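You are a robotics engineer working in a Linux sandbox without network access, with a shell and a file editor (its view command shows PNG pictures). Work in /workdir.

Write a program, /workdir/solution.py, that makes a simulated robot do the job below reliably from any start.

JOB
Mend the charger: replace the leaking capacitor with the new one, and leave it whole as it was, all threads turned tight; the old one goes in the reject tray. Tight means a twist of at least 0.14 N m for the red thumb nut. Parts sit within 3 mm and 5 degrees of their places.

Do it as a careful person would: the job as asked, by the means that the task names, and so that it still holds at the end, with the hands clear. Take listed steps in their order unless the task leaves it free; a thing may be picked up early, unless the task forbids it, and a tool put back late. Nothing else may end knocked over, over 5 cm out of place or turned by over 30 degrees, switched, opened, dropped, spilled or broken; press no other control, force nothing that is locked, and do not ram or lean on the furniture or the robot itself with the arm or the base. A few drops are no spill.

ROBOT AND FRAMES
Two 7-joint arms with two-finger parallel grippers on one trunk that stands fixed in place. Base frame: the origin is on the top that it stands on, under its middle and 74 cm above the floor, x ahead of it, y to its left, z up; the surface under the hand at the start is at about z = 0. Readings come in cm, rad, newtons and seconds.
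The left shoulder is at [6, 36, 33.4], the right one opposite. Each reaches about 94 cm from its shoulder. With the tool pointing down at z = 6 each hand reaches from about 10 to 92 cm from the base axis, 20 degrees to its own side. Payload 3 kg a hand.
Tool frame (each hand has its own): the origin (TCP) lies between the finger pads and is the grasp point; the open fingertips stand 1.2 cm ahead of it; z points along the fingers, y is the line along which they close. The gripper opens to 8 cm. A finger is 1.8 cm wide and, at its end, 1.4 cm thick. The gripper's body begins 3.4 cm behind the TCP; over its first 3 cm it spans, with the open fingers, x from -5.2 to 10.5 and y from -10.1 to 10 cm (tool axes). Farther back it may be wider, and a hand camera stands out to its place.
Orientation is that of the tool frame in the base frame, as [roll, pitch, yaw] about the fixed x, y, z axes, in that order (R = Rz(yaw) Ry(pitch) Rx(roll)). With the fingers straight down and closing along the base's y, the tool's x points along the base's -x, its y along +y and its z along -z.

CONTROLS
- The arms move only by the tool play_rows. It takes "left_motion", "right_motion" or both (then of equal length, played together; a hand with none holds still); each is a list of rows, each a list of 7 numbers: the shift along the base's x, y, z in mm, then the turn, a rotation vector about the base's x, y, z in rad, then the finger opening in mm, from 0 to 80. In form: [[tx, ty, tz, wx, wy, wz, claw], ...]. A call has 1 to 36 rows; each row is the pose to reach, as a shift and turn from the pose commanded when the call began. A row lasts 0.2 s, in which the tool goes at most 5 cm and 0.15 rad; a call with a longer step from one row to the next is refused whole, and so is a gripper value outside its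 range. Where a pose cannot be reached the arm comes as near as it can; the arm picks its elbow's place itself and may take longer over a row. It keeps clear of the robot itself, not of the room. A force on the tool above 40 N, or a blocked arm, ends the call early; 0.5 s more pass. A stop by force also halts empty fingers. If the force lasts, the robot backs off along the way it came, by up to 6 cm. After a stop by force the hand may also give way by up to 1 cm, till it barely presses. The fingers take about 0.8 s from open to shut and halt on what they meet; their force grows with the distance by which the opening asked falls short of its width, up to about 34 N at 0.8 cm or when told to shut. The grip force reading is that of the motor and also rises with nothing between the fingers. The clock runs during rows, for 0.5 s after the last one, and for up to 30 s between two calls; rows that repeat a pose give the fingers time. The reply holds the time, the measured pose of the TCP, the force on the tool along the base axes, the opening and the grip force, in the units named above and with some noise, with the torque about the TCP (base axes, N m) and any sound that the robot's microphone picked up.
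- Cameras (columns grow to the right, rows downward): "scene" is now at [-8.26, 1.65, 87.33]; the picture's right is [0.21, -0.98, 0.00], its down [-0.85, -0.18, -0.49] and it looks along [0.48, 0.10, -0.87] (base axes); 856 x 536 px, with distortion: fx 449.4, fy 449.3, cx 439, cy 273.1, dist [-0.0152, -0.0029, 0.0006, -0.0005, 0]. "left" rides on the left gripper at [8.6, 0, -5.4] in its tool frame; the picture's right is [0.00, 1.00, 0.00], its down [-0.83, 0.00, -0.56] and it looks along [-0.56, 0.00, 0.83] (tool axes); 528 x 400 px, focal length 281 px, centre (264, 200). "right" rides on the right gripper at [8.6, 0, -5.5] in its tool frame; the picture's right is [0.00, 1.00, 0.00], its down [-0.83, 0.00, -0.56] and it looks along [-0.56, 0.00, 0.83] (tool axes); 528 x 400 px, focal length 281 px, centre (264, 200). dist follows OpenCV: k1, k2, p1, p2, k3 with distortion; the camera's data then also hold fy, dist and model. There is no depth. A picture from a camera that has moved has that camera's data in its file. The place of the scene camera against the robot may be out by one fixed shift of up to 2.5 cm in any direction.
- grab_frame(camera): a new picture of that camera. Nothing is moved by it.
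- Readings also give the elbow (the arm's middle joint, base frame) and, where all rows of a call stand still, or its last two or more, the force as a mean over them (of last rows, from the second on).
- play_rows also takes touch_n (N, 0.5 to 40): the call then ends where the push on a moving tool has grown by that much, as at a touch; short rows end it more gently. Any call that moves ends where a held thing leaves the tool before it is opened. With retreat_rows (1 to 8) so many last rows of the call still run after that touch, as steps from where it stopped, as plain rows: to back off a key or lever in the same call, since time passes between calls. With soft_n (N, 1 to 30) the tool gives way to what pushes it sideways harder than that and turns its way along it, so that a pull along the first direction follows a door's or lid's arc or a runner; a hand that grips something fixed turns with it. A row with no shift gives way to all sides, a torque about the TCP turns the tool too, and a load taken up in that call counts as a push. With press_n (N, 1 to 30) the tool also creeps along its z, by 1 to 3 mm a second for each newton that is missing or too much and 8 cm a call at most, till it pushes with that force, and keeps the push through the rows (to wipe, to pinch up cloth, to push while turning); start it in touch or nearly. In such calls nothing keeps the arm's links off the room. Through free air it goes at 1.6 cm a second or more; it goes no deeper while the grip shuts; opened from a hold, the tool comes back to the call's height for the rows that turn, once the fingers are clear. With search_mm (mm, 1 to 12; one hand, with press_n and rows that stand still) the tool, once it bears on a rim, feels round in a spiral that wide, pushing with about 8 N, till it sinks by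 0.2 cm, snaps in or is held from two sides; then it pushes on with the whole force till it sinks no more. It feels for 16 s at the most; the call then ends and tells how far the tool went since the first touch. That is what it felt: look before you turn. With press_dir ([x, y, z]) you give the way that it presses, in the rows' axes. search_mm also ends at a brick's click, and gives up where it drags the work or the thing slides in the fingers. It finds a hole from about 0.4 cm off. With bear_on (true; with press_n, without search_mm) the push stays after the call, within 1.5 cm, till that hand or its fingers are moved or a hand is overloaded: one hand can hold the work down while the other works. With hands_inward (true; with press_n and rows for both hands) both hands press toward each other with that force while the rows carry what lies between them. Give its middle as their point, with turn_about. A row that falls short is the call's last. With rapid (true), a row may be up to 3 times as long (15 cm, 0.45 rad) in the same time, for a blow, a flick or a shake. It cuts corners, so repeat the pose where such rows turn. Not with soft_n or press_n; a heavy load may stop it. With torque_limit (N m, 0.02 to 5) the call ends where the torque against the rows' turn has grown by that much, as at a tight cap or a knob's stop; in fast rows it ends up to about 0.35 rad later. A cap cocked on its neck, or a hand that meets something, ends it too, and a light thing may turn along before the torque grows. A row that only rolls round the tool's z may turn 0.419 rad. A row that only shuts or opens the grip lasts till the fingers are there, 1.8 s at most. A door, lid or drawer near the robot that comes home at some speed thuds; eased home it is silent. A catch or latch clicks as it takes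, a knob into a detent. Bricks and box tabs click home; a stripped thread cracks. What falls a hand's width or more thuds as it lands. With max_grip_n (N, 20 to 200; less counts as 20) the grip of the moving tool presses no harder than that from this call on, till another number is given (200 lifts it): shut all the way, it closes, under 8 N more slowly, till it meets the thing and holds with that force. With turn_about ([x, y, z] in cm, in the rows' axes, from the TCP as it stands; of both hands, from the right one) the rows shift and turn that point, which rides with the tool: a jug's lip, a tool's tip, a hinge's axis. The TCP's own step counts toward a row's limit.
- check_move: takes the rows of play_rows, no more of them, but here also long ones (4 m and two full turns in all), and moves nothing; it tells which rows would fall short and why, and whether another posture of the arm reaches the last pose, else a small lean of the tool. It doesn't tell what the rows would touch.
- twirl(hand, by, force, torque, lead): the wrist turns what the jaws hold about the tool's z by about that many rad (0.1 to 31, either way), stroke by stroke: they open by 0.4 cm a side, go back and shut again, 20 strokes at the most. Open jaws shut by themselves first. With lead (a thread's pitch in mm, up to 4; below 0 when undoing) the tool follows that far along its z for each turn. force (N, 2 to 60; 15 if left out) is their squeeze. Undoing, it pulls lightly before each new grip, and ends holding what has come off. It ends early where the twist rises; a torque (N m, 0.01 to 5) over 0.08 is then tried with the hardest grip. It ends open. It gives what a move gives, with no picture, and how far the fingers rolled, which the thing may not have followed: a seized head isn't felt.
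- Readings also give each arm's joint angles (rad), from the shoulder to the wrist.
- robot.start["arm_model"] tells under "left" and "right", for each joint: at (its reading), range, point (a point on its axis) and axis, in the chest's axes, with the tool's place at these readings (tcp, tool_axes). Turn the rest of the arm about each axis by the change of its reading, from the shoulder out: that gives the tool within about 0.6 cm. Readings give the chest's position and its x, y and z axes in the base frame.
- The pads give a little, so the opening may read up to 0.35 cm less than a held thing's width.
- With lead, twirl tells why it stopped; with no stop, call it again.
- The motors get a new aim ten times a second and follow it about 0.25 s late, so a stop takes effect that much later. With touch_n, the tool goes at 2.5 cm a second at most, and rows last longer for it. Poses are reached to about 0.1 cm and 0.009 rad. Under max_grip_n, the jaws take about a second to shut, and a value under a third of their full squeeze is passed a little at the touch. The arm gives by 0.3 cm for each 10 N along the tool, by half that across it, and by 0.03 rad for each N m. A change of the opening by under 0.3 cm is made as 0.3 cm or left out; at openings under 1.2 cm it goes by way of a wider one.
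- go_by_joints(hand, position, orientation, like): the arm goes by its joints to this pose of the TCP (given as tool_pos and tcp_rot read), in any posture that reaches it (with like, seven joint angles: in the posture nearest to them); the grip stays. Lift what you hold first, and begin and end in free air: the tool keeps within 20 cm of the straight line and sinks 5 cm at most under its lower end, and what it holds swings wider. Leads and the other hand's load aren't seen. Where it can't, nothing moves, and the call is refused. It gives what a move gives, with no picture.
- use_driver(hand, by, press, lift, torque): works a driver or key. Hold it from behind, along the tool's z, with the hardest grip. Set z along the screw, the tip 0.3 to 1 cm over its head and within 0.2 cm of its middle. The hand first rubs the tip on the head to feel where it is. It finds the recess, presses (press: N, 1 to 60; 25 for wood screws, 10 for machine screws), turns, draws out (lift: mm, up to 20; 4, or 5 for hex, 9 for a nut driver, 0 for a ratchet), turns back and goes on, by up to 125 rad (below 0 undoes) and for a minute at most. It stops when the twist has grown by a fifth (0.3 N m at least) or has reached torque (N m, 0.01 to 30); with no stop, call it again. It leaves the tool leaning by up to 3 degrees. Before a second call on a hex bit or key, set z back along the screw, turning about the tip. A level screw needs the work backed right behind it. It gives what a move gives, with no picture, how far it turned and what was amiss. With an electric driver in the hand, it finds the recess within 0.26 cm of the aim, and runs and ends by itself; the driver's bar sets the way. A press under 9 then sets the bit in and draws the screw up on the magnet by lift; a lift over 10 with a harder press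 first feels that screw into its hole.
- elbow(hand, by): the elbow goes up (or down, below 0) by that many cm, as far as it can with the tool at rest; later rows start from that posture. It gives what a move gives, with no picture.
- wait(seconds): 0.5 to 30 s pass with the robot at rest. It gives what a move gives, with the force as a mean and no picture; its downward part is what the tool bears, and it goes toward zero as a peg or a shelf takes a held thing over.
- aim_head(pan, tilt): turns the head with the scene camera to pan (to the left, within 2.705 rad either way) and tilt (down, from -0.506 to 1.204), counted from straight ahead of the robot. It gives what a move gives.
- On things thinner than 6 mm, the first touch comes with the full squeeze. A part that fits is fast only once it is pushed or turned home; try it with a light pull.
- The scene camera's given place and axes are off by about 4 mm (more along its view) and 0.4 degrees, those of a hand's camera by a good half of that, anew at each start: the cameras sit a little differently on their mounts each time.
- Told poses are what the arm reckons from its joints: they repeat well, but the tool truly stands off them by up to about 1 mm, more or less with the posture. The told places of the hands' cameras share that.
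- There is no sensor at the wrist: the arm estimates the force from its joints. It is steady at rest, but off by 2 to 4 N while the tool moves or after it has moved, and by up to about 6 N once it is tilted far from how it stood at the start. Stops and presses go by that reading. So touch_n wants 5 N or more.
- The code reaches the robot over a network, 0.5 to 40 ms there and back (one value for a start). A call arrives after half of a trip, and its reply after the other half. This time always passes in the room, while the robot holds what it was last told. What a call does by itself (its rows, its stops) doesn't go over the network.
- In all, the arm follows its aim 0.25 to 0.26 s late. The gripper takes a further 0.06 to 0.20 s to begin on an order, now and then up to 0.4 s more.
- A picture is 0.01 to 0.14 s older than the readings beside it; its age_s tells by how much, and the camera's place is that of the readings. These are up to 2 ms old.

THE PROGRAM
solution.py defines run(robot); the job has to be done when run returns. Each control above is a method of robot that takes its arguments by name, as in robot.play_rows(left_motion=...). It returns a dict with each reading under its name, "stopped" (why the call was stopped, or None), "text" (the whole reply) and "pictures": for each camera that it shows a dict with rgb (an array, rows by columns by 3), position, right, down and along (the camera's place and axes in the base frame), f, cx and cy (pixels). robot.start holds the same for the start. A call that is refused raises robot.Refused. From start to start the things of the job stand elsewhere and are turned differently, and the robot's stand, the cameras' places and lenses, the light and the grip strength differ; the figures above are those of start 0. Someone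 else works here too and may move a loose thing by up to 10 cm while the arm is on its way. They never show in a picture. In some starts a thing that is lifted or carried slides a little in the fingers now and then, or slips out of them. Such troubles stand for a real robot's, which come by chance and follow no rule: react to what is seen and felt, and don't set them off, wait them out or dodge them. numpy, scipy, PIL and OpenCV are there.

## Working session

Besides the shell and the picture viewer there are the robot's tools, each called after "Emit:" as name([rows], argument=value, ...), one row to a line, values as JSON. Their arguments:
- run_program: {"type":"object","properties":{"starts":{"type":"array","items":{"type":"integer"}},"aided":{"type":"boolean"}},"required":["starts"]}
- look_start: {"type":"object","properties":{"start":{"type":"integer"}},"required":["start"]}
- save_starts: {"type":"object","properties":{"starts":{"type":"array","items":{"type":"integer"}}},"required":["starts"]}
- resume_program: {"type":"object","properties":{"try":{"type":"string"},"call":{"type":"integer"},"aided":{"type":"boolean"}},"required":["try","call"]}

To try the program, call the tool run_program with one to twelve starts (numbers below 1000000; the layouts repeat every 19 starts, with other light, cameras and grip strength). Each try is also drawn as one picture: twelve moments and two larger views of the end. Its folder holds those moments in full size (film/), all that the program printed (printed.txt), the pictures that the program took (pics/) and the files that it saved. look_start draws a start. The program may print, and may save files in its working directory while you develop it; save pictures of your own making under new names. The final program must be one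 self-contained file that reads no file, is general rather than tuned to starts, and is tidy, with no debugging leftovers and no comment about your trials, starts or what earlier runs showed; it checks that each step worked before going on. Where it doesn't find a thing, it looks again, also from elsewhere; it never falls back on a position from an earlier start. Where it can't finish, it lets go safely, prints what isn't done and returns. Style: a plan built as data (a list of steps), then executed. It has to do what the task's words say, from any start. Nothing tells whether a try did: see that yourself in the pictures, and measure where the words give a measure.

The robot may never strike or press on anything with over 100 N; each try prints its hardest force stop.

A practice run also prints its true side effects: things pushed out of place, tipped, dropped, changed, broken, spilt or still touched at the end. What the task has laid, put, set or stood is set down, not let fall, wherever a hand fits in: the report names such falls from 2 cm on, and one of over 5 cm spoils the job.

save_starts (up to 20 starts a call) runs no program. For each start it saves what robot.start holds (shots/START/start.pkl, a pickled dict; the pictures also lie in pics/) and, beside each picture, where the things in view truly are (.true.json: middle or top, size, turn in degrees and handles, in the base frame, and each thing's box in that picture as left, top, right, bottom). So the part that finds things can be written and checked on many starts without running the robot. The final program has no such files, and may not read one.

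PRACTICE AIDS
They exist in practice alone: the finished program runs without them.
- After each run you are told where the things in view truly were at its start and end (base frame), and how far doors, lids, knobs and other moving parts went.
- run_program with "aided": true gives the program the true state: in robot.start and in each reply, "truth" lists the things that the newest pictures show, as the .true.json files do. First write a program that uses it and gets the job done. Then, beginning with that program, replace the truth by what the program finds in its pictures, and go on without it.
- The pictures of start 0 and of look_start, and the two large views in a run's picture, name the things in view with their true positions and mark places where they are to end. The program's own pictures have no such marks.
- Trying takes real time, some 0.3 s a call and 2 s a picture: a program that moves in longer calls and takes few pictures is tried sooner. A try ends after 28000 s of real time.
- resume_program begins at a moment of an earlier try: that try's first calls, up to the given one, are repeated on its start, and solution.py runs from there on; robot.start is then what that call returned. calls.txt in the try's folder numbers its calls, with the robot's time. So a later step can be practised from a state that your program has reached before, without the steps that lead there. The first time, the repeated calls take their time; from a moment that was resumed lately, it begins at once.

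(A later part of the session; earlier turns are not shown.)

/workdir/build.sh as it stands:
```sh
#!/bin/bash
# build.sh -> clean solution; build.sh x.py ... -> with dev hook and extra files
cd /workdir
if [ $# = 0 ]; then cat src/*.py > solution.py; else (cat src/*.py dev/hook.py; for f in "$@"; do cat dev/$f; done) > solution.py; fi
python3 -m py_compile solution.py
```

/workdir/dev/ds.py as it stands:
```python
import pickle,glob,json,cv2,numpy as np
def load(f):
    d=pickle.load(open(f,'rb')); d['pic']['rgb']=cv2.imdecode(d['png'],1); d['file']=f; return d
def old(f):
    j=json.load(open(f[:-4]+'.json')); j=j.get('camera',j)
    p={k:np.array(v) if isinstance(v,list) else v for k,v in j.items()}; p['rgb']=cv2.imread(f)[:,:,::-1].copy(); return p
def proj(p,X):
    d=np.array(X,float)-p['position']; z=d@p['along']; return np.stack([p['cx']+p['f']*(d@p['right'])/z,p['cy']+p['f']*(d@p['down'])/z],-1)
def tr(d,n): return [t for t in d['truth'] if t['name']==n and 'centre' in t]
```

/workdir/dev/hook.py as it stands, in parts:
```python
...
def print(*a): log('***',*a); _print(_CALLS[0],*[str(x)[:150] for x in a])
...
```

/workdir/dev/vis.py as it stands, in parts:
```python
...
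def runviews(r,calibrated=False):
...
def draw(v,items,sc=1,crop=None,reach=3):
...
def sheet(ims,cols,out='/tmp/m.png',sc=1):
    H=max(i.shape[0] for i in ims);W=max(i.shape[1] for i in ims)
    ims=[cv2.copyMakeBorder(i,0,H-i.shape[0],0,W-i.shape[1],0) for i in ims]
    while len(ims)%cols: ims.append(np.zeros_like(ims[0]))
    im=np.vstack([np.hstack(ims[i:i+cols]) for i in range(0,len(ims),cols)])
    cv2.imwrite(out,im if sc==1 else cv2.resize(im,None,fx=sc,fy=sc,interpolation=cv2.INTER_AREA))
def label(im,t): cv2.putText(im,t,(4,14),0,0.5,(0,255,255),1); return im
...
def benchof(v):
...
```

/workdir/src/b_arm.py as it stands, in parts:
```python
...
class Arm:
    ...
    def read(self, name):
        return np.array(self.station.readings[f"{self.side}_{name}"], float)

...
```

Emit:
run_program(starts=[2,0,16,13,3,9], aided=true)

```text
start 2: the program ran to its end; ended at 616 s after 236 calls; force stops 0; side effects: new capacitor is still touched; picture: runs/022_start2/film.png
truly, at the start (base frame, cm): regulator board middle [32.8, 15.0, 7.9], turned -90.0 degrees; slotted guard middle [32.8, 15.0, 9.5], turned -90.0 degrees; new capacitor middle [25.0, -8.4, 1.5], turned 135.0 degrees; red thumb nut middle [32.8, 20.8, 10.9], turned -90.0 degrees; red thumb nut middle [32.8, 9.2, 10.9], turned -90.0 degrees; leaking capacitor middle [32.8, 15.0, 4.2], turned -90.0 degrees; reject tray top [41.8, -3.3, 0.4], turned 97.0 degrees; charger middle [36.0, 15.0, 5.6], turned -90.0 degrees; charger leaflet middle [59.4, 10.4, 13.3], turned -90.0 degrees; wiring chart middle [64.9, -48.0, 13.3], turned -90.0 degrees; reject tray middle [41.8, -3.3, 1.4], turned -83.0 degrees; red plug middle [36.3, -26.2, 0.7], turned -20.0 degrees
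truly, at the end (base frame, cm): regulator board middle [38.9, 32.9, 1.3], turned -90.0 degrees; spacer sleeve middle [32.9, -18.0, 1.6], turned -90.0 degrees; spacer sleeve middle [26.9, -14.1, 1.6], turned -90.0 degrees; slotted guard middle [27.9, 32.9, 0.8], turned -90.0 degrees; new capacitor middle [31.3, -9.1, 17.8], turned -64.0 degrees; red thumb nut middle [30.9, -1.3, 0.7], turned 162.0 degrees; red thumb nut middle [34.9, -13.3, 0.7], turned 115.0 degrees; leaking capacitor middle [42.8, -3.7, 1.9], turned -72.0 degrees; reject tray top [41.8, -3.3, 0.4], turned 97.0 degrees; reject tray middle [41.8, -3.3, 1.4], turned -83.0 degrees; yellow plug middle [32.6, -23.4, 0.7], turned -20.0 degrees; black plug middle [28.7, -24.2, 0.7], turned -20.0 degrees; white plug middle [25.0, -25.4, 0.7], turned -20.0 degrees; red plug middle [36.3, -26.2, 0.7], turned -20.0 degrees; capacitor holder middle [19.2, 8.4, 0.6], turned -92.0 degrees; charger middle [36.0, 15.0, 5.6], turned -90.0 degrees
214 While trying to plug in the new capacitor: the new capacitor was not seen in the fingers.
222 While trying to plug in the new capacitor: the new capacitor was not seen in the fingers.
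229 While trying to plug in the new capacitor: the new capacitor was not seen in the fingers.
236 While trying to plug in the new capacitor: the new capacitor was not seen in the fingers.
236 Not done: plug in the new capacitor; put the board back; put the second sleeve back; put the first sleeve back; put the guard back; turn the second th

start 0: the program ran to its end; ended at 596 s after 227 calls; force stops 0; side effects: new capacitor is still touched; picture: runs/022_start0/film.png
truly, at the start (base frame, cm): regulator board middle [32.8, 15.0, 7.9], turned -90.0 degrees; slotted guard middle [32.8, 15.0, 9.5], turned -90.0 degrees; new capacitor middle [24.1, 18.1, 1.5], turned 151.0 degrees; red thumb nut middle [32.8, 20.8, 10.9], turned -90.0 degrees; red thumb nut middle [32.8, 9.2, 10.9], turned -90.0 degrees; leaking capacitor middle [32.8, 15.0, 4.2], turned -90.0 degrees; reject tray top [38.5, -1.2, 0.4], turned 97.0 degrees; charger leaflet middle [56.7, 16.7, 13.3], turned -89.0 degrees; reject tray middle [38.5, -1.2, 1.4], turned -83.0 degrees; charger middle [36.0, 15.0, 5.6], turned -90.0 degrees; red plug middle [36.3, -26.2, 0.7], turned -20.0 degrees; yellow plug middle [32.6, -23.4, 0.7], turned -20.0 degrees; capacitor holder middle [25.1, 0.4, 0.6], turned -119.0 degrees; black plug middle [28.7, -24.2, 0.7], turned -20.0 degrees
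truly, at the end (base frame, cm): regulator board middle [15.1, 17.1, 1.3], turned -90.0 degrees; spacer sleeve middle [37.9, -15.0, 1.6], turned -89.0 degrees; spacer sleeve middle [40.1, -9.9, 1.6], turned -90.0 degrees; slotted guard middle [28.0, 35.1, 0.8], turned -90.0 degrees; new capacitor middle [30.6, -10.9, 17.9], turned -64.0 degrees; red thumb nut middle [25.0, -12.0, 0.7], turned 162.0 degrees; red thumb nut middle [27.1, -7.0, 0.7], turned 162.0 degrees; leaking capacitor middle [39.4, -1.5, 1.9], turned -68.0 degrees; reject tray top [38.5, -1.2, 0.4], turned 97.0 degrees; reject tray middle [38.5, -1.2, 1.4], turned -83.0 degrees; yellow plug middle [32.6, -23.4, 0.7], turned -20.0 degrees; capacitor holder middle [25.1, 0.4, 0.6], turned -119.0 degrees; black plug middle [28.7, -24.2, 0.7], turned -20.0 degrees; white plug middle [25.0, -25.4, 0.7], turned -20.0 degrees; red plug middle [36.3, -26.2, 0.7], turned -20.0 degrees; charger middle [36.0, 15.0, 5.6], turned -90.0 degrees
206 While trying to plug in the new capacitor: the new capacitor was not seen in the fingers.
213 While trying to plug in the new capacitor: the new capacitor was not seen in the fingers.
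220 While trying to plug in the new capacitor: the new capacitor was not seen in the fingers.
227 While trying to plug in the new capacitor: the new capacitor was not seen in the fingers.
227 Not done: plug in the new capacitor; put the board back; put the second sleeve back; put the first sleeve back; put the guard back; turn the second th

start 16: the program ran to its end; ended at 229 s after 72 calls; force stops 0; side effects: none; picture: runs/022_start16/film.png
truly, at the start (base frame, cm): regulator board middle [22.8, 20.0, 7.9], turned -90.0 degrees; slotted guard middle [22.8, 20.0, 9.5], turned -90.0 degrees; new capacitor middle [11.3, 17.3, 1.5], turned -106.0 degrees; red thumb nut middle [22.8, 25.8, 10.9], turned -90.0 degrees; red thumb nut middle [22.8, 14.2, 10.9], turned -90.0 degrees; leaking capacitor middle [22.8, 20.0, 4.2], turned -90.0 degrees; reject tray top [27.9, -0.5, 0.4], turned 86.0 degrees; charger leaflet middle [46.4, 26.0, 13.3], turned -87.0 degrees; charger middle [26.0, 20.0, 5.6], turned -90.0 degrees; reject tray middle [27.9, -0.5, 1.4], turned -94.0 degrees
truly, at the end (base frame, cm): regulator board middle [22.8, 20.0, 7.9], turned -90.0 degrees; spacer sleeve middle [22.8, 25.8, 8.5], turned -90.0 degrees; slotted guard middle [22.8, 20.0, 9.5], turned -90.0 degrees; new capacitor middle [11.3, 17.3, 1.5], turned -106.0 degrees; red thumb nut middle [22.8, 25.8, 10.9], turned -90.0 degrees; red thumb nut middle [25.0, 38.9, 0.7], turned -156.0 degrees; leaking capacitor middle [22.8, 20.0, 4.2], turned -90.0 degrees; reject tray top [27.9, -0.5, 0.4], turned 86.0 degrees; charger leaflet middle [46.4, 26.0, 13.3], turned -87.0 degrees; charger middle [26.0, 20.0, 5.6], turned -90.0 degrees; capacitor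 holder middle [13.9, 6.1, 0.6], turned -91.0 degrees
69 While trying to undo the second thumb nut: the right hand cannot reach [ 44. -22.  30.].
70 While trying to undo the second thumb nut: the right hand cannot reach [25. 39. 29.].
71 While trying to undo the second thumb nut: the right hand cannot reach [25. 39. 29.].
72 While trying to undo the second thumb nut: the right hand cannot reach [25. 39. 29.].
72 Not done: undo the second thumb nut; lift off the guard; lift off the first sleeve; lift off the second sleeve; lift off the board; put the leaking ca

start 13: the program ran to its end; ended at 459 s after 113 calls; force stops 0; side effects: power guard is still touched; picture: runs/022_start13/film.png
truly, at the start (base frame, cm): regulator board middle [27.8, 25.0, 7.9], turned -90.0 degrees; slotted guard middle [27.8, 25.0, 9.5], turned -90.0 degrees; new capacitor middle [36.6, 43.4, 1.5], turned -31.0 degrees; red thumb nut middle [27.8, 30.8, 10.9], turned -90.0 degrees; red thumb nut middle [27.8, 19.2, 10.9], turned -90.0 degrees; leaking capacitor middle [27.8, 25.0, 4.2], turned -90.0 degrees; reject tray top [32.1, 5.7, 0.4], turned 87.0 degrees; charger leaflet middle [54.2, 20.5, 13.3], turned -100.0 degrees; charger middle [31.0, 25.0, 5.6], turned -90.0 degrees; reject tray middle [32.1, 5.7, 1.4], turned -93.0 degrees
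truly, at the end (base frame, cm): regulator board middle [27.8, 25.0, 7.9], turned -90.0 degrees; spacer sleeve middle [27.8, 30.8, 8.5], turned -90.0 degrees; spacer sleeve middle [27.8, 19.2, 8.5], turned -90.0 degrees; slotted guard middle [27.9, 25.0, 26.2], turned -90.0 degrees; new capacitor middle [36.6, 43.4, 1.5], turned -31.0 degrees; red thumb nut middle [20.9, -8.1, 0.7], turned 161.0 degrees; red thumb nut middle [36.0, -6.0, 0.7], turned -139.0 degrees; leaking capacitor middle [27.8, 25.0, 4.2], turned -90.0 degrees; reject tray top [32.1, 5.7, 0.4], turned 87.0 degrees; charger middle [31.0, 25.0, 5.6], turned -90.0 degrees; capacitor holder middle [16.5, 15.3, 0.6], turned -105.0 degrees; charger leaflet middle [54.2, 20.5, 13.3], turned -100.0 degrees; reject tray middle [32.1, 5.7, 1.4], turned -93.0 degrees
101 While trying to lift off the guard: there is no room for the guard.
105 While trying to lift off the guard: there is no room for the guard.
109 While trying to lift off the guard: there is no room for the guard.
113 While trying to lift off the guard: there is no room for the guard.
113 Not done: lift off the guard; lift off the first sleeve; lift off the second sleeve; lift off the board; put the leaking capacitor in the reject tray;

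start 3: the program ran to its end; ended at 588 s after 221 calls; force stops 0; side effects: new capacitor is still touched; picture: runs/022_start3/film.png
truly, at the start (base frame, cm): regulator board middle [22.8, 15.0, 7.9], turned -90.0 degrees; slotted guard middle [22.8, 15.0, 9.5], turned -90.0 degrees; new capacitor middle [12.1, 14.3, 1.5], turned -30.0 degrees; red thumb nut middle [22.8, 20.8, 10.9], turned -90.0 degrees; red thumb nut middle [22.8, 9.2, 10.9], turned -90.0 degrees; reject tray top [32.5, -3.2, 0.4], turned 93.0 degrees; charger leaflet middle [52.4, 20.7, 13.3], turned -88.0 degrees; reject tray middle [32.5, -3.2, 1.4], turned -87.0 degrees; charger middle [26.0, 15.0, 5.6], turned -90.0 degrees
truly, at the end (base frame, cm): regulator board middle [28.0, 33.1, 2.9], turned -90.0 degrees; spacer sleeve middle [32.0, -11.9, 1.6], turned -90.0 degrees; spacer sleeve middle [23.0, -1.9, 1.6], turned -90.0 degrees; slotted guard middle [28.0, 33.1, 0.8], turned -90.0 degrees; new capacitor middle [20.9, -9.0, 17.7], turned 107.0 degrees; red thumb nut middle [17.0, -5.0, 0.7], turned 173.0 degrees; red thumb nut middle [26.0, -13.0, 0.7], turned 175.0 degrees; leaking capacitor middle [33.6, -2.1, 1.9], turned 12.0 degrees; reject tray top [32.6, -3.2, 0.4], turned 93.0 degrees; reject tray middle [32.6, -3.2, 1.4], turned -87.0 degrees; yellow plug middle [22.6, -23.4, 0.7], turned -20.0 degrees; capacitor holder middle [11.5, 2.9, 0.6], turned -80.0 degrees; black plug middle [18.7, -24.2, 0.7], turned -20.0 degrees; white plug middle [15.0, -25.4, 0.7], turned -20.0 degrees; red plug middle [26.3, -26.2, 0.7], turned -20.0 degrees; charger middle [25.9, 15.0, 5.6], turned -90.0 degrees
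200 While trying to plug in the new capacitor: the new capacitor was not seen in the fingers.
207 While trying to plug in the new capacitor: the new capacitor was not seen in the fingers.
214 While trying to plug in the new capacitor: the new capacitor was not seen in the fingers.
221 While trying to plug in the new capacitor: the new capacitor was not seen in the fingers.
221 Not done: plug in the new capacitor; put the board back; put the second sleeve back; put the first sleeve back; put the guard back; turn the second th

start 9: the program ran to its end; ended at 430 s after 120 calls; force stops 0; side effects: power guard is still touched; picture: runs/022_start9/film.png
truly, at the start (base frame, cm): regulator board middle [32.8, 25.0, 7.9], turned -90.0 degrees; slotted guard middle [32.8, 25.0, 9.5], turned -90.0 degrees; new capacitor middle [20.3, 21.4, 1.5], turned 86.0 degrees; red thumb nut middle [32.8, 30.8, 10.9], turned -90.0 degrees; red thumb nut middle [32.8, 19.2, 10.9], turned -90.0 degrees; leaking capacitor middle [32.8, 25.0, 4.2], turned -90.0 degrees; reject tray top [39.5, 6.7, 0.4], turned 72.0 degrees; reject tray middle [39.5, 6.7, 1.4], turned -108.0 degrees; charger leaflet middle [61.2, 26.4, 13.3], turned -93.0 degrees; capacitor holder middle [28.5, 4.9, 0.6], turned -78.0 degrees; red plug middle [36.3, -16.2, 0.7], turned -20.0 degrees; charger middle [36.0, 25.0, 5.6], turned -90.0 degrees; yellow plug middle [32.6, -13.4, 0.7], turned -20.0 degrees; black plug middle [28.7, -14.2, 0.7], turned -20.0 degrees
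truly, at the end (base frame, cm): regulator board middle [32.8, 25.0, 7.9], turned -90.0 degrees; spacer sleeve middle [32.8, 30.8, 8.5], turned -90.0 degrees; spacer sleeve middle [32.8, 19.2, 8.5], turned -90.0 degrees; slotted guard middle [26.0, 40.0, 17.2], turned -120.0 degrees; new capacitor middle [20.3, 21.4, 1.5], turned 86.0 degrees; red thumb nut middle [24.0, -2.1, 0.7], turned 142.0 degrees; leaking capacitor middle [32.8, 25.0, 4.2], turned -90.0 degrees; reject tray top [39.5, 6.7, 0.4], turned 72.0 degrees; charger middle [36.0, 25.0, 5.6], turned -90.0 degrees; charger leaflet middle [61.2, 26.4, 13.3], turned -93.0 degrees; capacitor holder middle [28.5, 4.9, 0.6], turned -78.0 degrees; reject tray middle [39.5, 6.7, 1.4], turned -108.0 degrees
117 While trying to lift off the guard: the right hand cannot reach [26. 40.  6.].
118 While trying to lift off the guard: the right hand cannot reach [26. 40. 21.].
119 While trying to lift off the guard: the right hand cannot reach [26. 40. 21.].
120 While trying to lift off the guard: the right hand cannot reach [26. 40. 21.].
120 Not done: lift off the guard; lift off the first sleeve; lift off the second sleeve; lift off the board; put the leaking capacitor in the reject tray;
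```

```bash
cd /workdir && for s in 16 13 9; do echo == $s; grep -v "fingers rolled" runs/022_start$s/log.txt | cut -c1-330 | head -32 | tail -n +4; done
```

```text
== 16
[29 32] STEP 3 undo the first thumb nut j [ 1.1  0.3  0.1 -0.3]
[32 38]    find charger [26.17 20.01  5.6 ] yaw89.9 tilt0.0 err[0.17 0.01 0.  ] true -90.0/0
[62 215]    gauge hold[-0.07 -0.07  1.81] rot[-0.  -0.6  0. ] s0.88 [25.01 38.96 16.82] yaw150.2 tilt0.2 err[ 0.01  0.06 -0.08] true -156.0/0
[65 222]    play_rows z1.72 F [0.4, -0.2, 1.3] gap 2.07 stopped in row 9 (right hand): TOUCH 
[67 225] STEP 4 undo the second thumb nut j [ 0.8  1.5  1.2 -0.9]
[69 227]    play_rows z25.88 F [0.7, 0.1, 1.1] gap 3.37 right hand out of reach, approached as far as the arm can: row 7 (row 7: the arm would meet the other arm; short by 0.9 cm and 0.0 rad) 
[69 227] *** While trying to undo the second thumb nut: the right hand cannot reach [ 44. -22.  30.].
[70 228]    play_rows z25.88 F [0.6, 0.2, 1.2] gap 3.37 right hand out of reach, approached as far as the arm can: row 1 (row 1: the arm would meet the other arm; short by 1.0 cm and 0.0 rad) 
[70 228] *** While trying to undo the second thumb nut: the right hand cannot reach [25. 39. 29.].
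[71 228]    play_rows z26.02 F [0.6, -1.1, 0.1] gap 3.37 right hand out of reach, approached as far as the arm can: row 1 (row 1: the arm would meet the other arm; short by 0.7 cm and 0.0 rad) 
[71 228] *** While trying to undo the second thumb nut: the right hand cannot reach [25. 39. 29.].
[72 229]    play_rows z26.01 F [0.7, -1.2, 0.1] gap 3.37 right hand out of reach, approached as far as the arm can: row 1 (row 1: the arm would meet the other arm; short by 0.8 cm and 0.0 rad) 
[72 229] *** While trying to undo the second thumb nut: the right hand cannot reach [25. 39. 29.].
[72 229] *** Not done: undo the second thumb nut; lift off the guard; lift off the first sleeve; lift off the second sleeve; lift off the board; put the leaking capacitor in the reject tray; plug in the new capacitor; put the board back; put the second sleeve back; put the first sleeve back; put the guard back; turn the second t
== 13
[31 35] STEP 3 undo the first thumb nut j [ 1.2  0.4 -0.  -0.4]
[34 39]    find charger [31.08 25.08  5.6 ] yaw90.0 tilt0.0 err[0.08 0.08 0.  ] true -90.0/0
[58 214]    gauge hold[-0.05 -0.07  1.44] rot[-0.3 -1.2 -0. ] s0.84 [35.97 -6.01 17.22] yaw-179.8 tilt1.3 err[-0.03 -0.01 -0.08] true -139.0/0
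[61 220]    play_rows z1.37 F [0.1, 0.6, -0.7] gap 2.11 stopped in row 7 (right hand): TOUCH 
[63 222] STEP 4 undo the second thumb nut j [-1.5 -0.4  2.5 -3. ]
[68 237]    find charger [31.1  25.03  5.6 ] yaw89.7 tilt0.0 err[0.1  0.03 0.  ] true -90.0/0
[83 413]    gauge hold[-0.07 -0.06  1.48] rot[ 0.2 -1.2  0. ] s0.90 [20.87 -7.95 17.22] yaw120.1 tilt1.0 err[ 0.07  0.05 -0.08] true 161.0/0
[86 420]    play_rows z1.45 F [-0.9, 0.7, 0.0] gap 2.11 stopped in row 8 (right hand): TOUCH 
[88 422] STEP 5 lift off the guard j [-1.  -0.3  2.3 -1.8]
[93 432]    find charger [31.1  25.04  5.6 ] yaw89.8 tilt0.0 err[0.1  0.04 0.  ] true -90.0/0
[101 444] *** While trying to lift off the guard: there is no room for the guard.
[105 449] *** While trying to lift off the guard: there is no room for the guard.
[109 454] *** While trying to lift off the guard: there is no room for the guard.
[113 459] *** While trying to lift off the guard: there is no room for the guard.
[113 459] *** Not done: lift off the guard; lift off the first sleeve; lift off the second sleeve; lift off the board; put the leaking capacitor in the reject tray; plug in the new capacitor; put the board back; put the second sleeve back; put the first sleeve back; put the guard back; turn the second thumb nut tight; turn the f
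== 9
[31 34] STEP 3 undo the first thumb nut j [ 1.2  0.5 -0.1 -0.5]
[34 37]    find charger [36.03 24.99  5.6 ] yaw90.2 tilt0.0 err[ 0.03 -0.01  0.  ] true -90.0/0
[62 216]    gauge hold[-0.06 -0.08  1.52] rot[-0.1 -0.7  0. ] s0.85 [36.99 -5.89 17.22] yaw120.5 tilt1.3 err[-0.01  0.11 -0.08] true 158.0/0
[65 222]    play_rows z1.45 F [-0.3, 0.7, 0.7] gap 2.07 stopped in row 7 (right hand): TOUCH 
[67 224] STEP 4 undo the second thumb nut j [ 0.   0.4  0.6 -0.7]
[70 228]    find charger [36.03 25.05  5.6 ] yaw89.9 tilt0.0 err[0.03 0.05 0.  ] true -90.0/0
[98 402]    gauge hold[-0.1  -0.07  1.59] rot[-0.1 -0.8  0. ] s0.85 [24.   -1.96 17.07] yaw120.3 tilt0.8 err[-0.    0.14 -0.03] true 142.0/0
[101 408]    play_rows z1.54 F [0.6, 0.4, 0.9] gap 1.98 stopped in row 7 (right hand): TOUCH 
[103 411] STEP 5 lift off the guard j [ 0.4  0.3  0.6 -0.4]
[106 414]    find charger [36.05 25.05  5.6 ] yaw90.0 tilt0.0 err[0.05 0.05 0.  ] true -90.0/0
[116 427]    gauge hold[ 0.03 -0.09  1.66] rot[0.1 0.2 0.1] s0.90 [26.1  39.86 17.22] yaw60.2 tilt0.2 err[ 0.1  -0.04 -0.08] true -120.0/0
[117 428]    play_rows z18.03 F [0.4, 0.4, 0.5] gap 5.45 right hand out of reach, approached as far as the arm can: row 3 (row 3: the arm would meet the other arm; short by 3.1 cm and 0.0 rad) 
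[117 428] *** While trying to lift off the guard: the right hand cannot reach [26. 40.  6.].
[118 429]    play_rows z17.99 F [0.3, 0.5, 0.4] gap 5.45 right hand out of reach, approached as far as the arm can: row 1 (row 1: the arm would meet the other arm; short by 0.7 cm and 0.0 rad) 
[118 429] *** While trying to lift off the guard: the right hand cannot reach [26. 40. 21.].
[119 430]    play_rows z18.00 F [0.3, 0.7, 0.4] gap 5.45 right hand out of reach, approached as far as the arm can: row 1 (row 1: the arm would meet the other arm; short by 0.7 cm and 0.0 rad) 
[119 430] *** While trying to lift off the guard: the right hand cannot reach [26. 40. 21.].
[120 430]    play_rows z18.00 F [0.3, 0.6, 0.5] gap 5.45 right hand out of reach, approached as far as the arm can: row 1 (row 1: the arm would meet the other arm; short by 0.7 cm and 0.0 rad) 
[120 430] *** While trying to lift off the guard: the right hand cannot reach [26. 40. 21.].
[120 430] *** Not done: lift off the guard; lift off the first sleeve; lift off the second sleeve; lift off the board; put the leaking capacitor in the reject tray; plug in the new capacitor; put the board back; put the second sleeve back; put the first sleeve back; put the guard back; turn the second thumb nut tight; turn the f
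```

```bash
cd /workdir && for s in 2 0 3; do echo == $s; sed -n '/STEP 9/,$p' runs/022_start$s/log.txt | cut -c1-230 | head -24; done; cat dev/vis.py | grep -n "^def "
```

```text
== 2
[177 528] STEP 9 put the leaking capacitor in the reject tray j [-1.6 -1.2  2.4 -0.7]
[182 539]    find charger [36.04 15.18  5.6 ] yaw89.9 tilt0.0 err[ 0.04  0.18 -0.  ] true -90.0/0
[188 548]    play_rows z7.56 F [-1.6, -0.3, -0.3] gap 2.88 heard: pop 
[192 552]    find reject tray [41.88 -3.21  1.4 ] yaw96.8 tilt0.0 err[ 0.08  0.09 -0.  ] true -83.0/0
[196 560]    play_rows z4.62 F [-1.7, -0.9, 3.8] gap 2.88 stopped in row 9 (right hand): TOUCH 
[198 563] STEP 10 plug in the new capacitor j [0.6 0.4 0.1 0.4]
[201 567]    find new capacitor [25.37 -8.53  1.5 ] yaw-46.4 tilt90.0 err[ 0.37 -0.13  0.  ] true 135.0/90
[211 585]    take hold[0.65 0.01 0.18] rot[  0.2 -90.2  -0.1] gap2.84
[214 591] *** While trying to plug in the new capacitor: the new capacitor was not seen in the fingers.
[222 601] *** While trying to plug in the new capacitor: the new capacitor was not seen in the fingers.
[229 608] *** While trying to plug in the new capacitor: the new capacitor was not seen in the fingers.
[236 616] *** While trying to plug in the new capacitor: the new capacitor was not seen in the fingers.
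[236 616] *** Not done: plug in the new capacitor; put the board back; put the second sleeve back; put the first sleeve back; put the guard back; turn the second thumb nut tight; turn the first thumb nut tight.
== 0
[170 532] STEP 9 put the leaking capacitor in the reject tray j [1.  0.5 0.4 0.1]
[173 535]    find charger [35.91 14.97  5.6 ] yaw89.8 tilt0.0 err[-0.09 -0.03 -0.  ] true -90.0/0
[180 545]    play_rows z7.61 F [-2.1, 2.0, -1.2] gap 2.88 heard: pop 
[184 548]    find reject tray [38.48 -1.3   1.4 ] yaw97.4 tilt0.0 err[-0.02 -0.1  -0.  ] true -83.0/0
[188 557]    play_rows z4.64 F [-0.3, 0.9, 2.6] gap 2.88 stopped in row 8 (right hand): TOUCH 
[190 559] STEP 10 plug in the new capacitor j [0.5 0.4 0.2 0.5]
[193 564]    find new capacitor [24.28 17.91  1.5 ] yaw-29.9 tilt90.0 err[ 0.18 -0.19  0.  ] true 151.0/90
[202 574]    take hold[-1.81  0.11  0.18] rot[127.3   0.  126.8] gap2.90
[206 578] *** While trying to plug in the new capacitor: the new capacitor was not seen in the fingers.
[213 584] *** While trying to plug in the new capacitor: the new capacitor was not seen in the fingers.
[220 590] *** While trying to plug in the new capacitor: the new capacitor was not seen in the fingers.
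[227 596] *** While trying to plug in the new capacitor: the new capacitor was not seen in the fingers.
[227 596] *** Not done: plug in the new capacitor; put the board back; put the second sleeve back; put the first sleeve back; put the guard back; turn the second thumb nut tight; turn the first thumb nut tight.
== 3
[166 528] STEP 9 put the leaking capacitor in the reject tray j [ 0.9  1.   0.4 -0.1]
[169 531]    find charger [25.97 14.99  5.6 ] yaw90.1 tilt0.0 err[ 0.07 -0.01 -0.  ] true -90.0/0
[175 540]    play_rows z7.54 F [-0.6, -0.4, 1.4] gap 2.89 heard: pop 
[179 543]    find reject tray [32.6  -3.26  1.4 ] yaw92.6 tilt0.0 err[ 0.1  -0.06 -0.  ] true -87.0/0
[183 550]    play_rows z4.60 F [-1.0, -0.1, 2.1] gap 2.89 stopped in row 7 (right hand): TOUCH 
[185 552] STEP 10 plug in the new capacitor j [ 0.5  0.3  0.5 -0.3]
[188 556]    find new capacitor [11.85 14.43  1.5 ] yaw150.0 tilt90.0 err[-0.25  0.13  0.  ] true -30.0/90
[196 564]    take hold[ 1.74 -0.45  0.25] rot[-11.5 -89.3 -12. ] gap2.85
[200 571] *** While trying to plug in the new capacitor: the new capacitor was not seen in the fingers.
[207 577] *** While trying to plug in the new capacitor: the new capacitor was not seen in the fingers.
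[214 582] *** While trying to plug in the new capacitor: the new capacitor was not seen in the fingers.
[221 588] *** While trying to plug in the new capacitor: the new capacitor was not seen in the fingers.
[221 588] *** Not done: plug in the new capacitor; put the board back; put the second sleeve back; put the first sleeve back; put the guard back; turn the second thumb nut tight; turn the first thumb nut tight.
8:def mkview(d,arm):
10:def runviews(r,calibrated=False):
20:def oldview(f,arm,gap):
24:def draw(v,items,sc=1,crop=None,reach=3):
38:def classes(v):
43:def sheet(ims,cols,out='/tmp/m.png',sc=1):
49:def label(im,t): cv2.putText(im,t,(4,14),0,0.5,(0,255,255),1); return im
50:def dims(model,P0,obs,fixed=(),iters=(8,5,3,3)):
74:def benchof(v):
```

View /workdir/runs/022_start16/film.png

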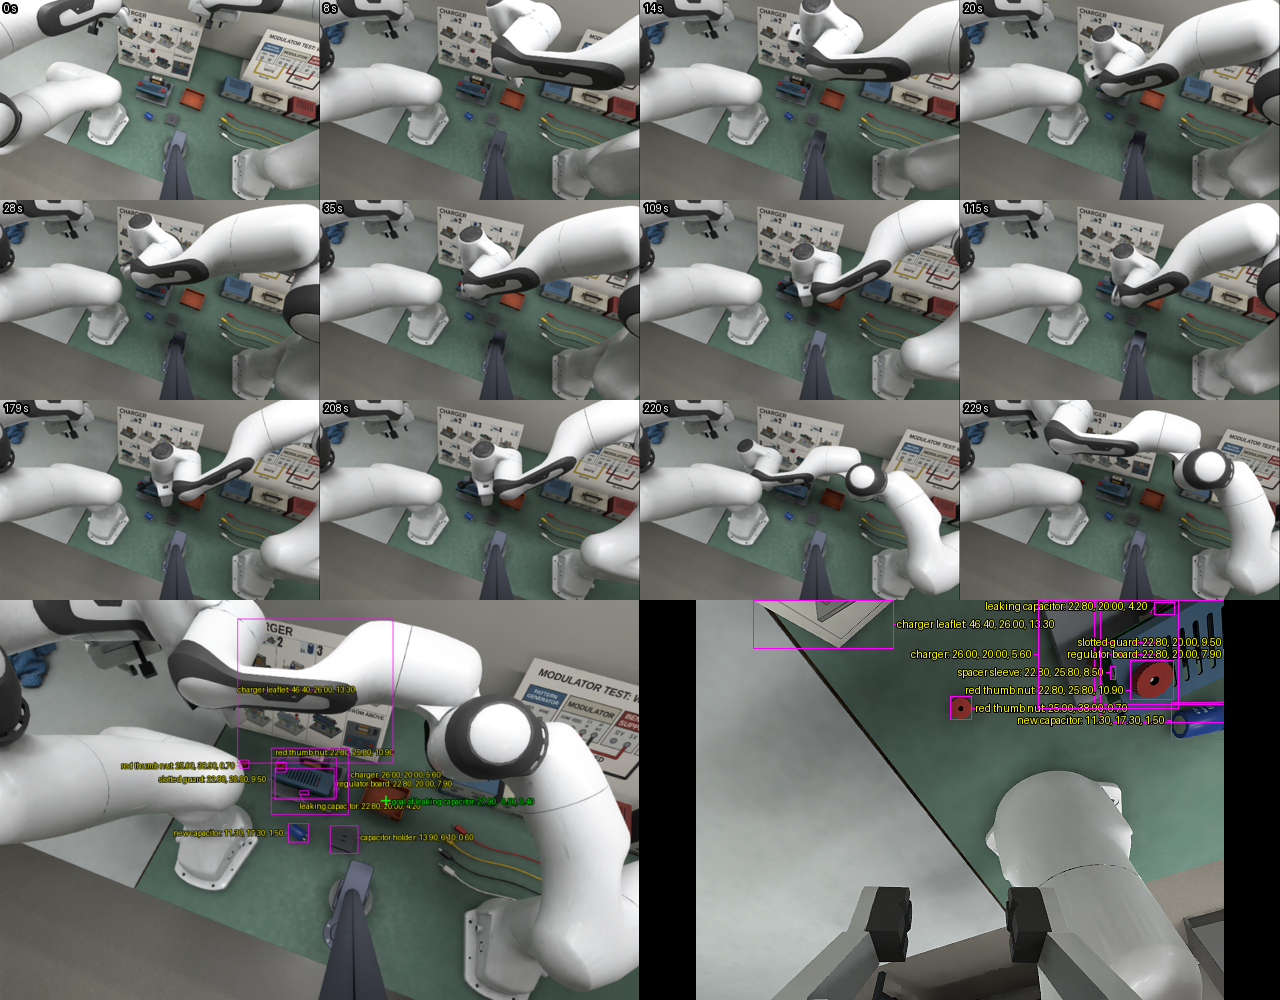

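```bash
cd /workdir && cat dev/vis.py | sed -n 1,50p; sed -n 74,100p dev/vis.py; cat dev/park.py; grep -n "class Kin" -A45 dev/lib0.py
```

```text
import sys,os; sys.path.insert(0,'/workdir/dev')
import glob as _g
exec(compile(''.join(open(_f).read() for _f in sorted(_g.glob('/workdir/src/*.py'))),'src','exec'),globals())
from ds import load,old,tr,glob,pickle
np.set_printoptions(precision=2,suppress=True,linewidth=200)
class FakeArm:
    def __init__(s,side='right'): s.mount=np.zeros(6); s.white=None; s.side=side
def mkview(d,arm):
    arm.pose,arm.gap=d['pose'],d['gap']; v=View(d['pic'],arm); v.d=d; return v
def runviews(r,calibrated=False):
    arms={'left':FakeArm('left'),'right':FakeArm()}
    vs=[mkview(d,arms[d['side']]) for d in map(load,sorted(glob.glob(r+'/v*.pkl')))]
    for s,a in arms.items():
        p=[v for v in vs if v.arm is a]
        if p:
            a.white=p[-1].d.get('white'); 
            if a.white is None: a.white=mat_colour(p[0].rgb)
            if calibrated: a.mount=p[-1].d['mount']
    return vs
def oldview(f,arm,gap):
    p=old(f); cam=shift(*p['position']); cam[:3,:3]=np.array([p['right'],p['down'],p['along']]).T
    m=shift(8.6,0,-5.45); m[:3,:3]=np.array([[0,1,0],[-.8274,0,-.5617],[-.5617,0,.8274]]).T
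    return mkview(dict(pic=p,pose=cam@inverse(m),gap=gap),arm)
def draw(v,items,sc=1,crop=None,reach=3):
    im=v.rgb[:,:,::-1].copy(); im[v.hidden]=im[v.hidden]//2+np.array([60,0,60],np.uint8)
    im=cv2.resize(im,None,fx=sc,fy=sc,interpolation=cv2.INTER_CUBIC); allp=[]
    for patches,pose in items:
        for patch,pts,px,n in outline(v,patches,pose):
            o=v.edges(px,n,patch.colour,patch.around,reach); allp.append(px)
            for p,k in zip(px,o):
                c=(0,0,255) if not np.isfinite(k) else (0,255,0) if abs(k)<1.2 else (0,255,255)
                cv2.circle(im,tuple(((p+.5)*sc*8-4).round().astype(int).tolist()),8 if sc>1 else 5,c,-1,cv2.LINE_AA,3)
    if crop:
        c=(np.vstack(allp).mean(0) if allp else np.array([264,200]))*sc; w,h=crop
        im=cv2.getRectSubPix(im,(w,h),(float(np.clip(c[0],w/2,im.shape[1]-w/2)),float(np.clip(c[1],h/2,im.shape[0]-h/2))))
    return im
PAL={'mat':(90,140,90),'green':(0,255,0),'red':(0,0,255),'orange':(0,140,255),'beige':(120,220,240),'steel blue':(200,150,60),'blue':(255,0,0),'grey':(150,150,150),'white':(255,255,255),'brown':(0,60,110)}
def classes(v):
    im=np.zeros_like(v.rgb); im[:]=(120,0,120)
    for k in ('grey','mat','green','brown','orange','red','steel blue','blue','beige'): im[v.mask(k)]=PAL[k]
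    im[v.mask('white')&(np.indices(im.shape[:2]).sum(0)%2==0)]=255
    return im
def sheet(ims,cols,out='/tmp/m.png',sc=1):
    H=max(i.shape[0] for i in ims);W=max(i.shape[1] for i in ims)
    ims=[cv2.copyMakeBorder(i,0,H-i.shape[0],0,W-i.shape[1],0) for i in ims]
    while len(ims)%cols: ims.append(np.zeros_like(ims[0]))
    im=np.vstack([np.hstack(ims[i:i+cols]) for i in range(0,len(ims),cols)])
    cv2.imwrite(out,im if sc==1 else cv2.resize(im,None,fx=sc,fy=sc,interpolation=cv2.INTER_AREA))
def label(im,t): cv2.putText(im,t,(4,14),0,0.5,(0,255,255),1); return im
def dims(model,P0,obs,fixed=(),iters=(8,5,3,3)):
def benchof(v):
    "Bench as the program knew it when the picture was taken"
    b=Bench(); th={'charger':b.charger,'reject tray':b.tray,**b.parts}; s=v.d['state']
    class A(Arm):
        pose=v.tool
        def __init__(s): pass
    arm=A(); by={**th,'left':arm,'right':arm,None:None}
    for k,(c,o) in s['things'].items(): th[k].carrier,th[k].offset=by[c],o
    b.th=th; b.held=[p for k,p in th.items() if s['things'][k][0]==v.d['side']]; return b
exec(open('/workdir/dev/vis.py').read())
import time
S=pickle.load(open('/workdir/runs/019_start2/s00.pkl','rb'))
class Rb:
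    start={'arm_model':S['arm_model'],'chest position':[0,0,33.4],'left_finger_gap':8,'right_finger_gap':8}
def mender(r,n=11):
    vs=runviews(r)[:n]; m=Mender(Rb); b=m.bench; [b.note(v) for v in vs]
    for t in (b.charger,b.tray,b.parts['new capacitor']):
        for v in vs:
            if t.offset is None: t.offset=b.recognise(t,v)
    return m,vs
def topmap(m,sc=3):
    h=m.bench.relief(); im=cv2.applyColorMap((np.minimum(h,12)*21).astype(np.uint8),cv2.COLORMAP_JET)
    return cv2.resize(im[::-1,::-1],None,fx=sc,fy=sc,interpolation=cv2.INTER_NEAREST)
if __name__=='__main__':
  ims=[]
  for r in sorted(glob.glob('runs/018*'))+sorted(glob.glob('runs/019*')):
    m,vs=mender(r); b=m.bench; out=[]
    t0=time.time(); m.right.can_reach=lambda t:True; m.share_out_the_mat()
    for n,p in b.parts.items():
        if n=='old capacitor': continue
        out.append('NONE '+n if p.parking is None else '%s%d,%d,%d'%(n[0],*place_of(p.parking)[:2].round(),round(math.degrees(yaw_of(p.parking)))))
        if p.parking is not None and n!='new capacitor': p.carrier,p.offset=None,p.parking
    print(r,out,'%.1fs'%(time.time()-t0)); ims.append(label(topmap(m,sc=2),r))
  sheet(ims,4)
92:class Kin:
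93-    def __init__(s,start,h):
94-        m=start['arm_model'][h]; s.h=h; s.o=np.array(start['chest position']); s.at=np.array(m['at']); s.rng=np.array(m['range'])
95-        s.pt=np.array(m['point'])+s.o; s.ax=np.array(m['axis']); s.tcp=np.array(m['tcp'])+s.o; s.R0=np.array(m['tool_axes']).T
96-        s.out=1 if h=='left' else -1
97-    def fk(s,q):
98-        R=np.eye(3); t=np.zeros(3); P=[]
99-        for Rj,p in zip(Rot.from_rotvec(s.ax*(q-s.at)[:,None]).as_matrix(),s.pt):
100-            P.append(R@p+t); t=t+R@(p-Rj@p); R=R@Rj
101-        return R@s.tcp+t,R@s.R0,np.array(P)
102-    def swivel(s,P):
103-        u=unit(P[5]-P[1]); side=unit(np.cross([0,0,1],u)); e=P[3]-P[1]
104-        return s.out*math.atan2(e@side,e@np.cross(u,side))
105-    def ik(s,p,R,sw,q0=None):
106-        def res(q):
107-            a,b,P=s.fk(q); return np.r_[a-p,20*Rot.from_matrix(b@R.T).as_rotvec(),5*(s.swivel(P)-sw)]
108-        az=math.atan2(p[1]-s.pt[0,1],p[0]-s.pt[0,0])*s.ax[0,2]
109-        best=None
110-        for q in ([q0] if q0 is not None else [[az-.9,.5,1,2,0,1,j] for j in(-.8,-2.6,1)]):
111-            r=least_squares(res,np.clip(q,s.rng[:,0]+.05,s.rng[:,1]-.05),bounds=(s.rng[:,0]+.03,s.rng[:,1]-.03),max_nfev=60)
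112-            if best is None or r.cost<best.cost: best=r
113-            if r.cost<1e-4: break
114-        return best.x,best.cost
```

```bash
cd /workdir && cat > dev/d5.py <<'E'
def run(robot):
    for i,(p,t) in enumerate(((1.0,0.5),(1.6,0.7),(1.6,0.1),(2.3,0.6))):
        robot.aim_head(pan=p,tilt=t); pic=robot.grab_frame(camera='scene')['pictures']['scene']
        _pk.dump(pic,open('sc%d.pkl'%i,'wb'))
E
./build.sh d5.py
```

```text
(no output)
```

Emit:
run_program(starts=[16], aided=true)

```text
start 16: the program ran to its end; ended at 6 s after 8 calls; force stops 0; side effects: none; picture: runs/023_start16/film.png
truly, at the start (base frame, cm): regulator board middle [22.8, 20.0, 7.9], turned -90.0 degrees; slotted guard middle [22.8, 20.0, 9.5], turned -90.0 degrees; new capacitor middle [11.3, 17.3, 1.5], turned -106.0 degrees; red thumb nut middle [22.8, 25.8, 10.9], turned -90.0 degrees; red thumb nut middle [22.8, 14.2, 10.9], turned -90.0 degrees; leaking capacitor middle [22.8, 20.0, 4.2], turned -90.0 degrees; reject tray top [27.9, -0.5, 0.4], turned 86.0 degrees; charger leaflet middle [46.4, 26.0, 13.3], turned -87.0 degrees; charger middle [26.0, 20.0, 5.6], turned -90.0 degrees; reject tray middle [27.9, -0.5, 1.4], turned -94.0 degrees
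truly, at the end (base frame, cm): regulator board middle [22.8, 20.0, 7.9], turned -90.0 degrees; slotted guard middle [22.8, 20.0, 9.5], turned -90.0 degrees; charger leaflet middle [46.4, 26.0, 13.3], turned -87.0 degrees; charger middle [26.0, 20.0, 5.6], turned -90.0 degrees
```

```bash
cd /workdir && python3 - <<'E'
exec(open('dev/vis.py').read())
ims=[]
for i in range(4):
    p=pickle.load(open('runs/023_start16/sc%d.pkl'%i,'rb')); im=p['rgb'][:,:,::-1].copy()
    R=np.array([p['right'],p['down'],p['along']])
    for P in [(x,y,z) for x in(-10,10,30) for y in (60,90) for z in (0,)]:
        l=R@(np.array(P)-p['position'])
        if l[2]>1:
            u=(np.array([p['cx'],p['cy']])+p['f']*l[:2]/l[2]).astype(int).tolist(); cv2.circle(im,u,4,(0,0,255),-1); cv2.putText(im,'%d,%d'%P[:2],u,0,.6,(0,0,255),2)
    ims.append(im)
sheet(ims,2,sc=0.7)
E
```

```text
(no output)
```

View /tmp/m.png

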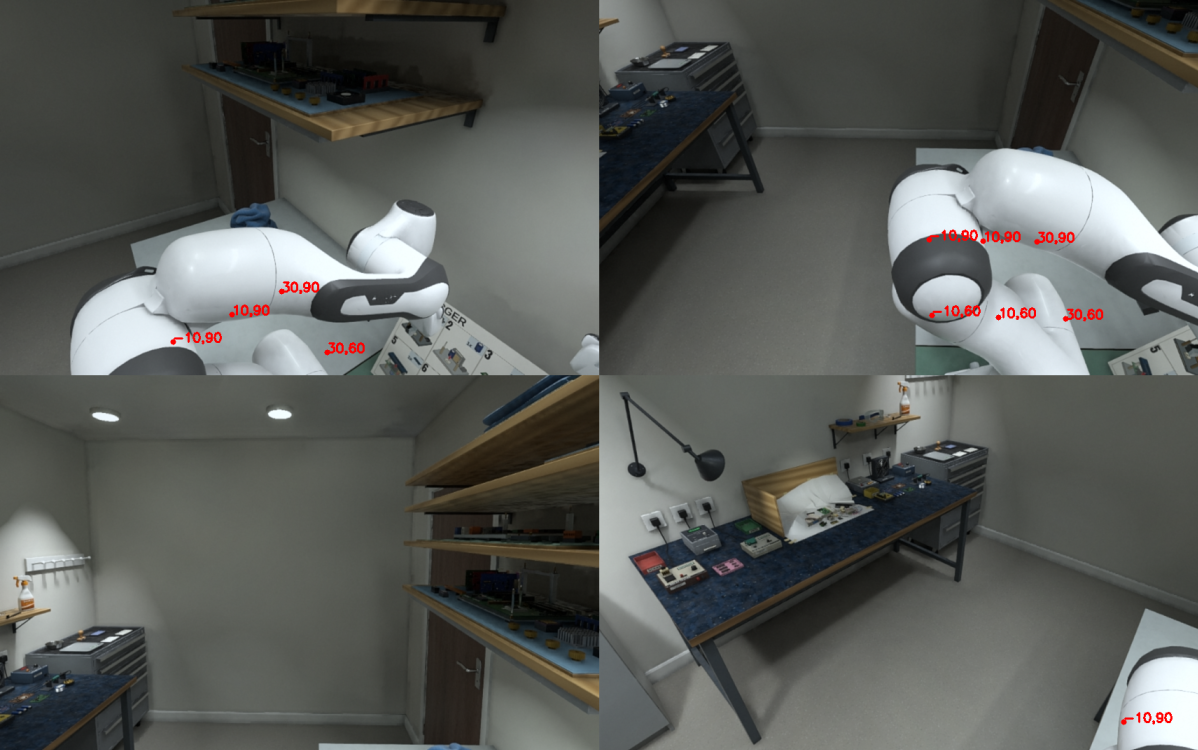

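```bash
cd /workdir && python3 - <<'E'
exec(open('dev/vis.py').read())
ims=[]
for s in (2,0,3):
    vs=[v for v in runviews('runs/022_start%d'%s,True) if v.d['step']==10][:4]
    for v in vs:
        b=benchof(v); p=b.parts['new capacitor']
        print(s,v.d['side'],v.d['tag'],v.d['call'],v.arm.white,[ (t['centre'],t['yaw']) for t in v.d['truth'] if t['name']=='new capacitor'],p.middle)
        ims.append(label(draw(v,[(p.kind.patches,p.pose)],sc=2,crop=(320,300)),'%d %s'%(s,v.d['tag'][:20])))
sheet(ims,4)
E
```

```text
2 right look_from/views_of/<genexpr>/<genexpr> 201 [-0.15 -0.16  4.73] [([25.0, -8.4, 1.5], 135.0)] [25.34 -8.43  1.5 ]
2 left pick_up/fetch/plug_in/carry_out 207 [-0.16 -0.16  4.66] [([25.0, -8.4, 1.5], 135.0)] [25.37 -8.53  1.5 ]
2 left pick_up/fetch/plug_in/carry_out 211 [-0.16 -0.16  4.66] [([25.1, -8.3, 1.5], -133.0)] [25.61 -8.64  1.5 ]
2 left gauge/g/pass_over/fetch 214 [-0.16 -0.16  4.66] [([38.0, -0.7, 28.4], 91.0)] [38.02 -1.04 28.81]
0 right look_from/views_of/<genexpr>/<genexpr> 193 [-0.23 -0.14  4.69] [([24.1, 18.1, 1.5], 151.0)] [24.25 17.96  1.5 ]
0 right pick_up/bring_within_reach/fetch/plug_in 197 [-0.23 -0.14  4.69] [([24.1, 18.1, 1.5], 151.0)] [24.28 17.91  1.5 ]
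0 right pick_up/bring_within_reach/fetch/plug_in 202 [-0.23 -0.14  4.69] [([24.1, 18.1, 1.5], -109.0)] [24.32 17.91  1.5 ]
0 right gauge/g/set_down/bring_within_reach 206 [-0.23 -0.14  4.69] [([30.5, -10.9, 17.9], -97.0)] [ 30.51 -11.    17.86]
3 right look_from/views_of/<genexpr>/<genexpr> 188 [-0.13 -0.19  4.62] [([12.1, 14.3, 1.5], -30.0)] [10.93 14.57  1.5 ]
3 right pick_up/bring_within_reach/fetch/plug_in 192 [-0.13 -0.19  4.62] [([12.1, 14.3, 1.5], -30.0)] [11.85 14.43  1.5 ]
3 right pick_up/bring_within_reach/fetch/plug_in 196 [-0.13 -0.19  4.62] [([12.0, 14.4, 1.5], -137.0)] [11.92 14.47  1.5 ]
3 right gauge/g/set_down/bring_within_reach 200 [-0.13 -0.19  4.62] [([20.8, -9.0, 17.7], 74.0)] [20.67 -8.99 17.7 ]
```

View /tmp/m.png

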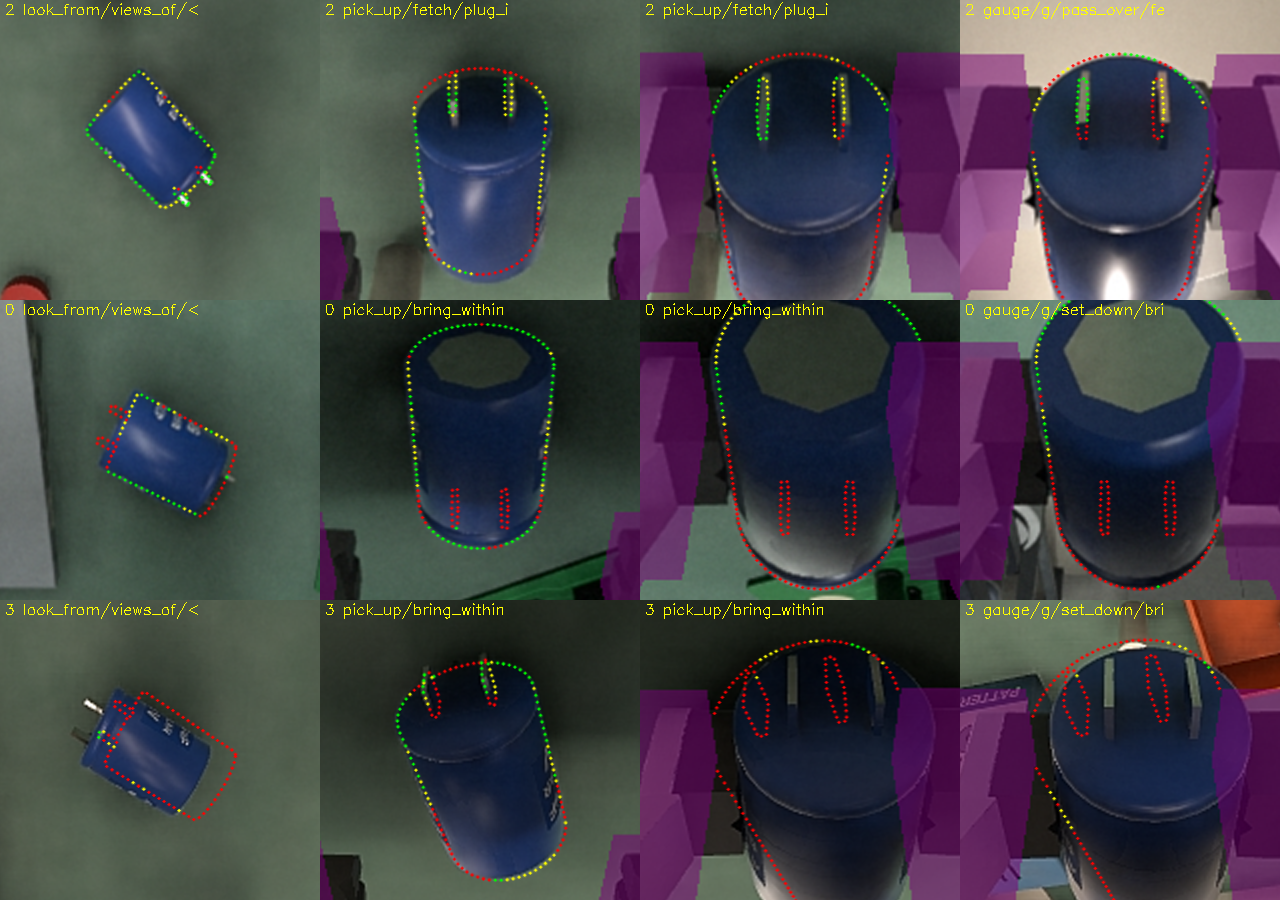

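```bash
cd /workdir && ls runs/016_start2/pics | grep png | tr '\n' ' '; python3 - <<'E'
exec(open('dev/vis.py').read())
fs=sorted(glob.glob('runs/016_start2/pics/*.png'))[-8:]
sheet([label(cv2.imread(f),f[-14:]) for f in fs if 'scene' not in f],4,sc=0.6)
E
```

```text
000_left.png 000_right.png 000_scene.png 006_left.png 009_left.png 012_left.png 015_left.png 017_right.png 019_right.png 022_right.png 023_left.png 027_left.png 028_right.png 031_left.png 036_right.png 042_right.png 
```

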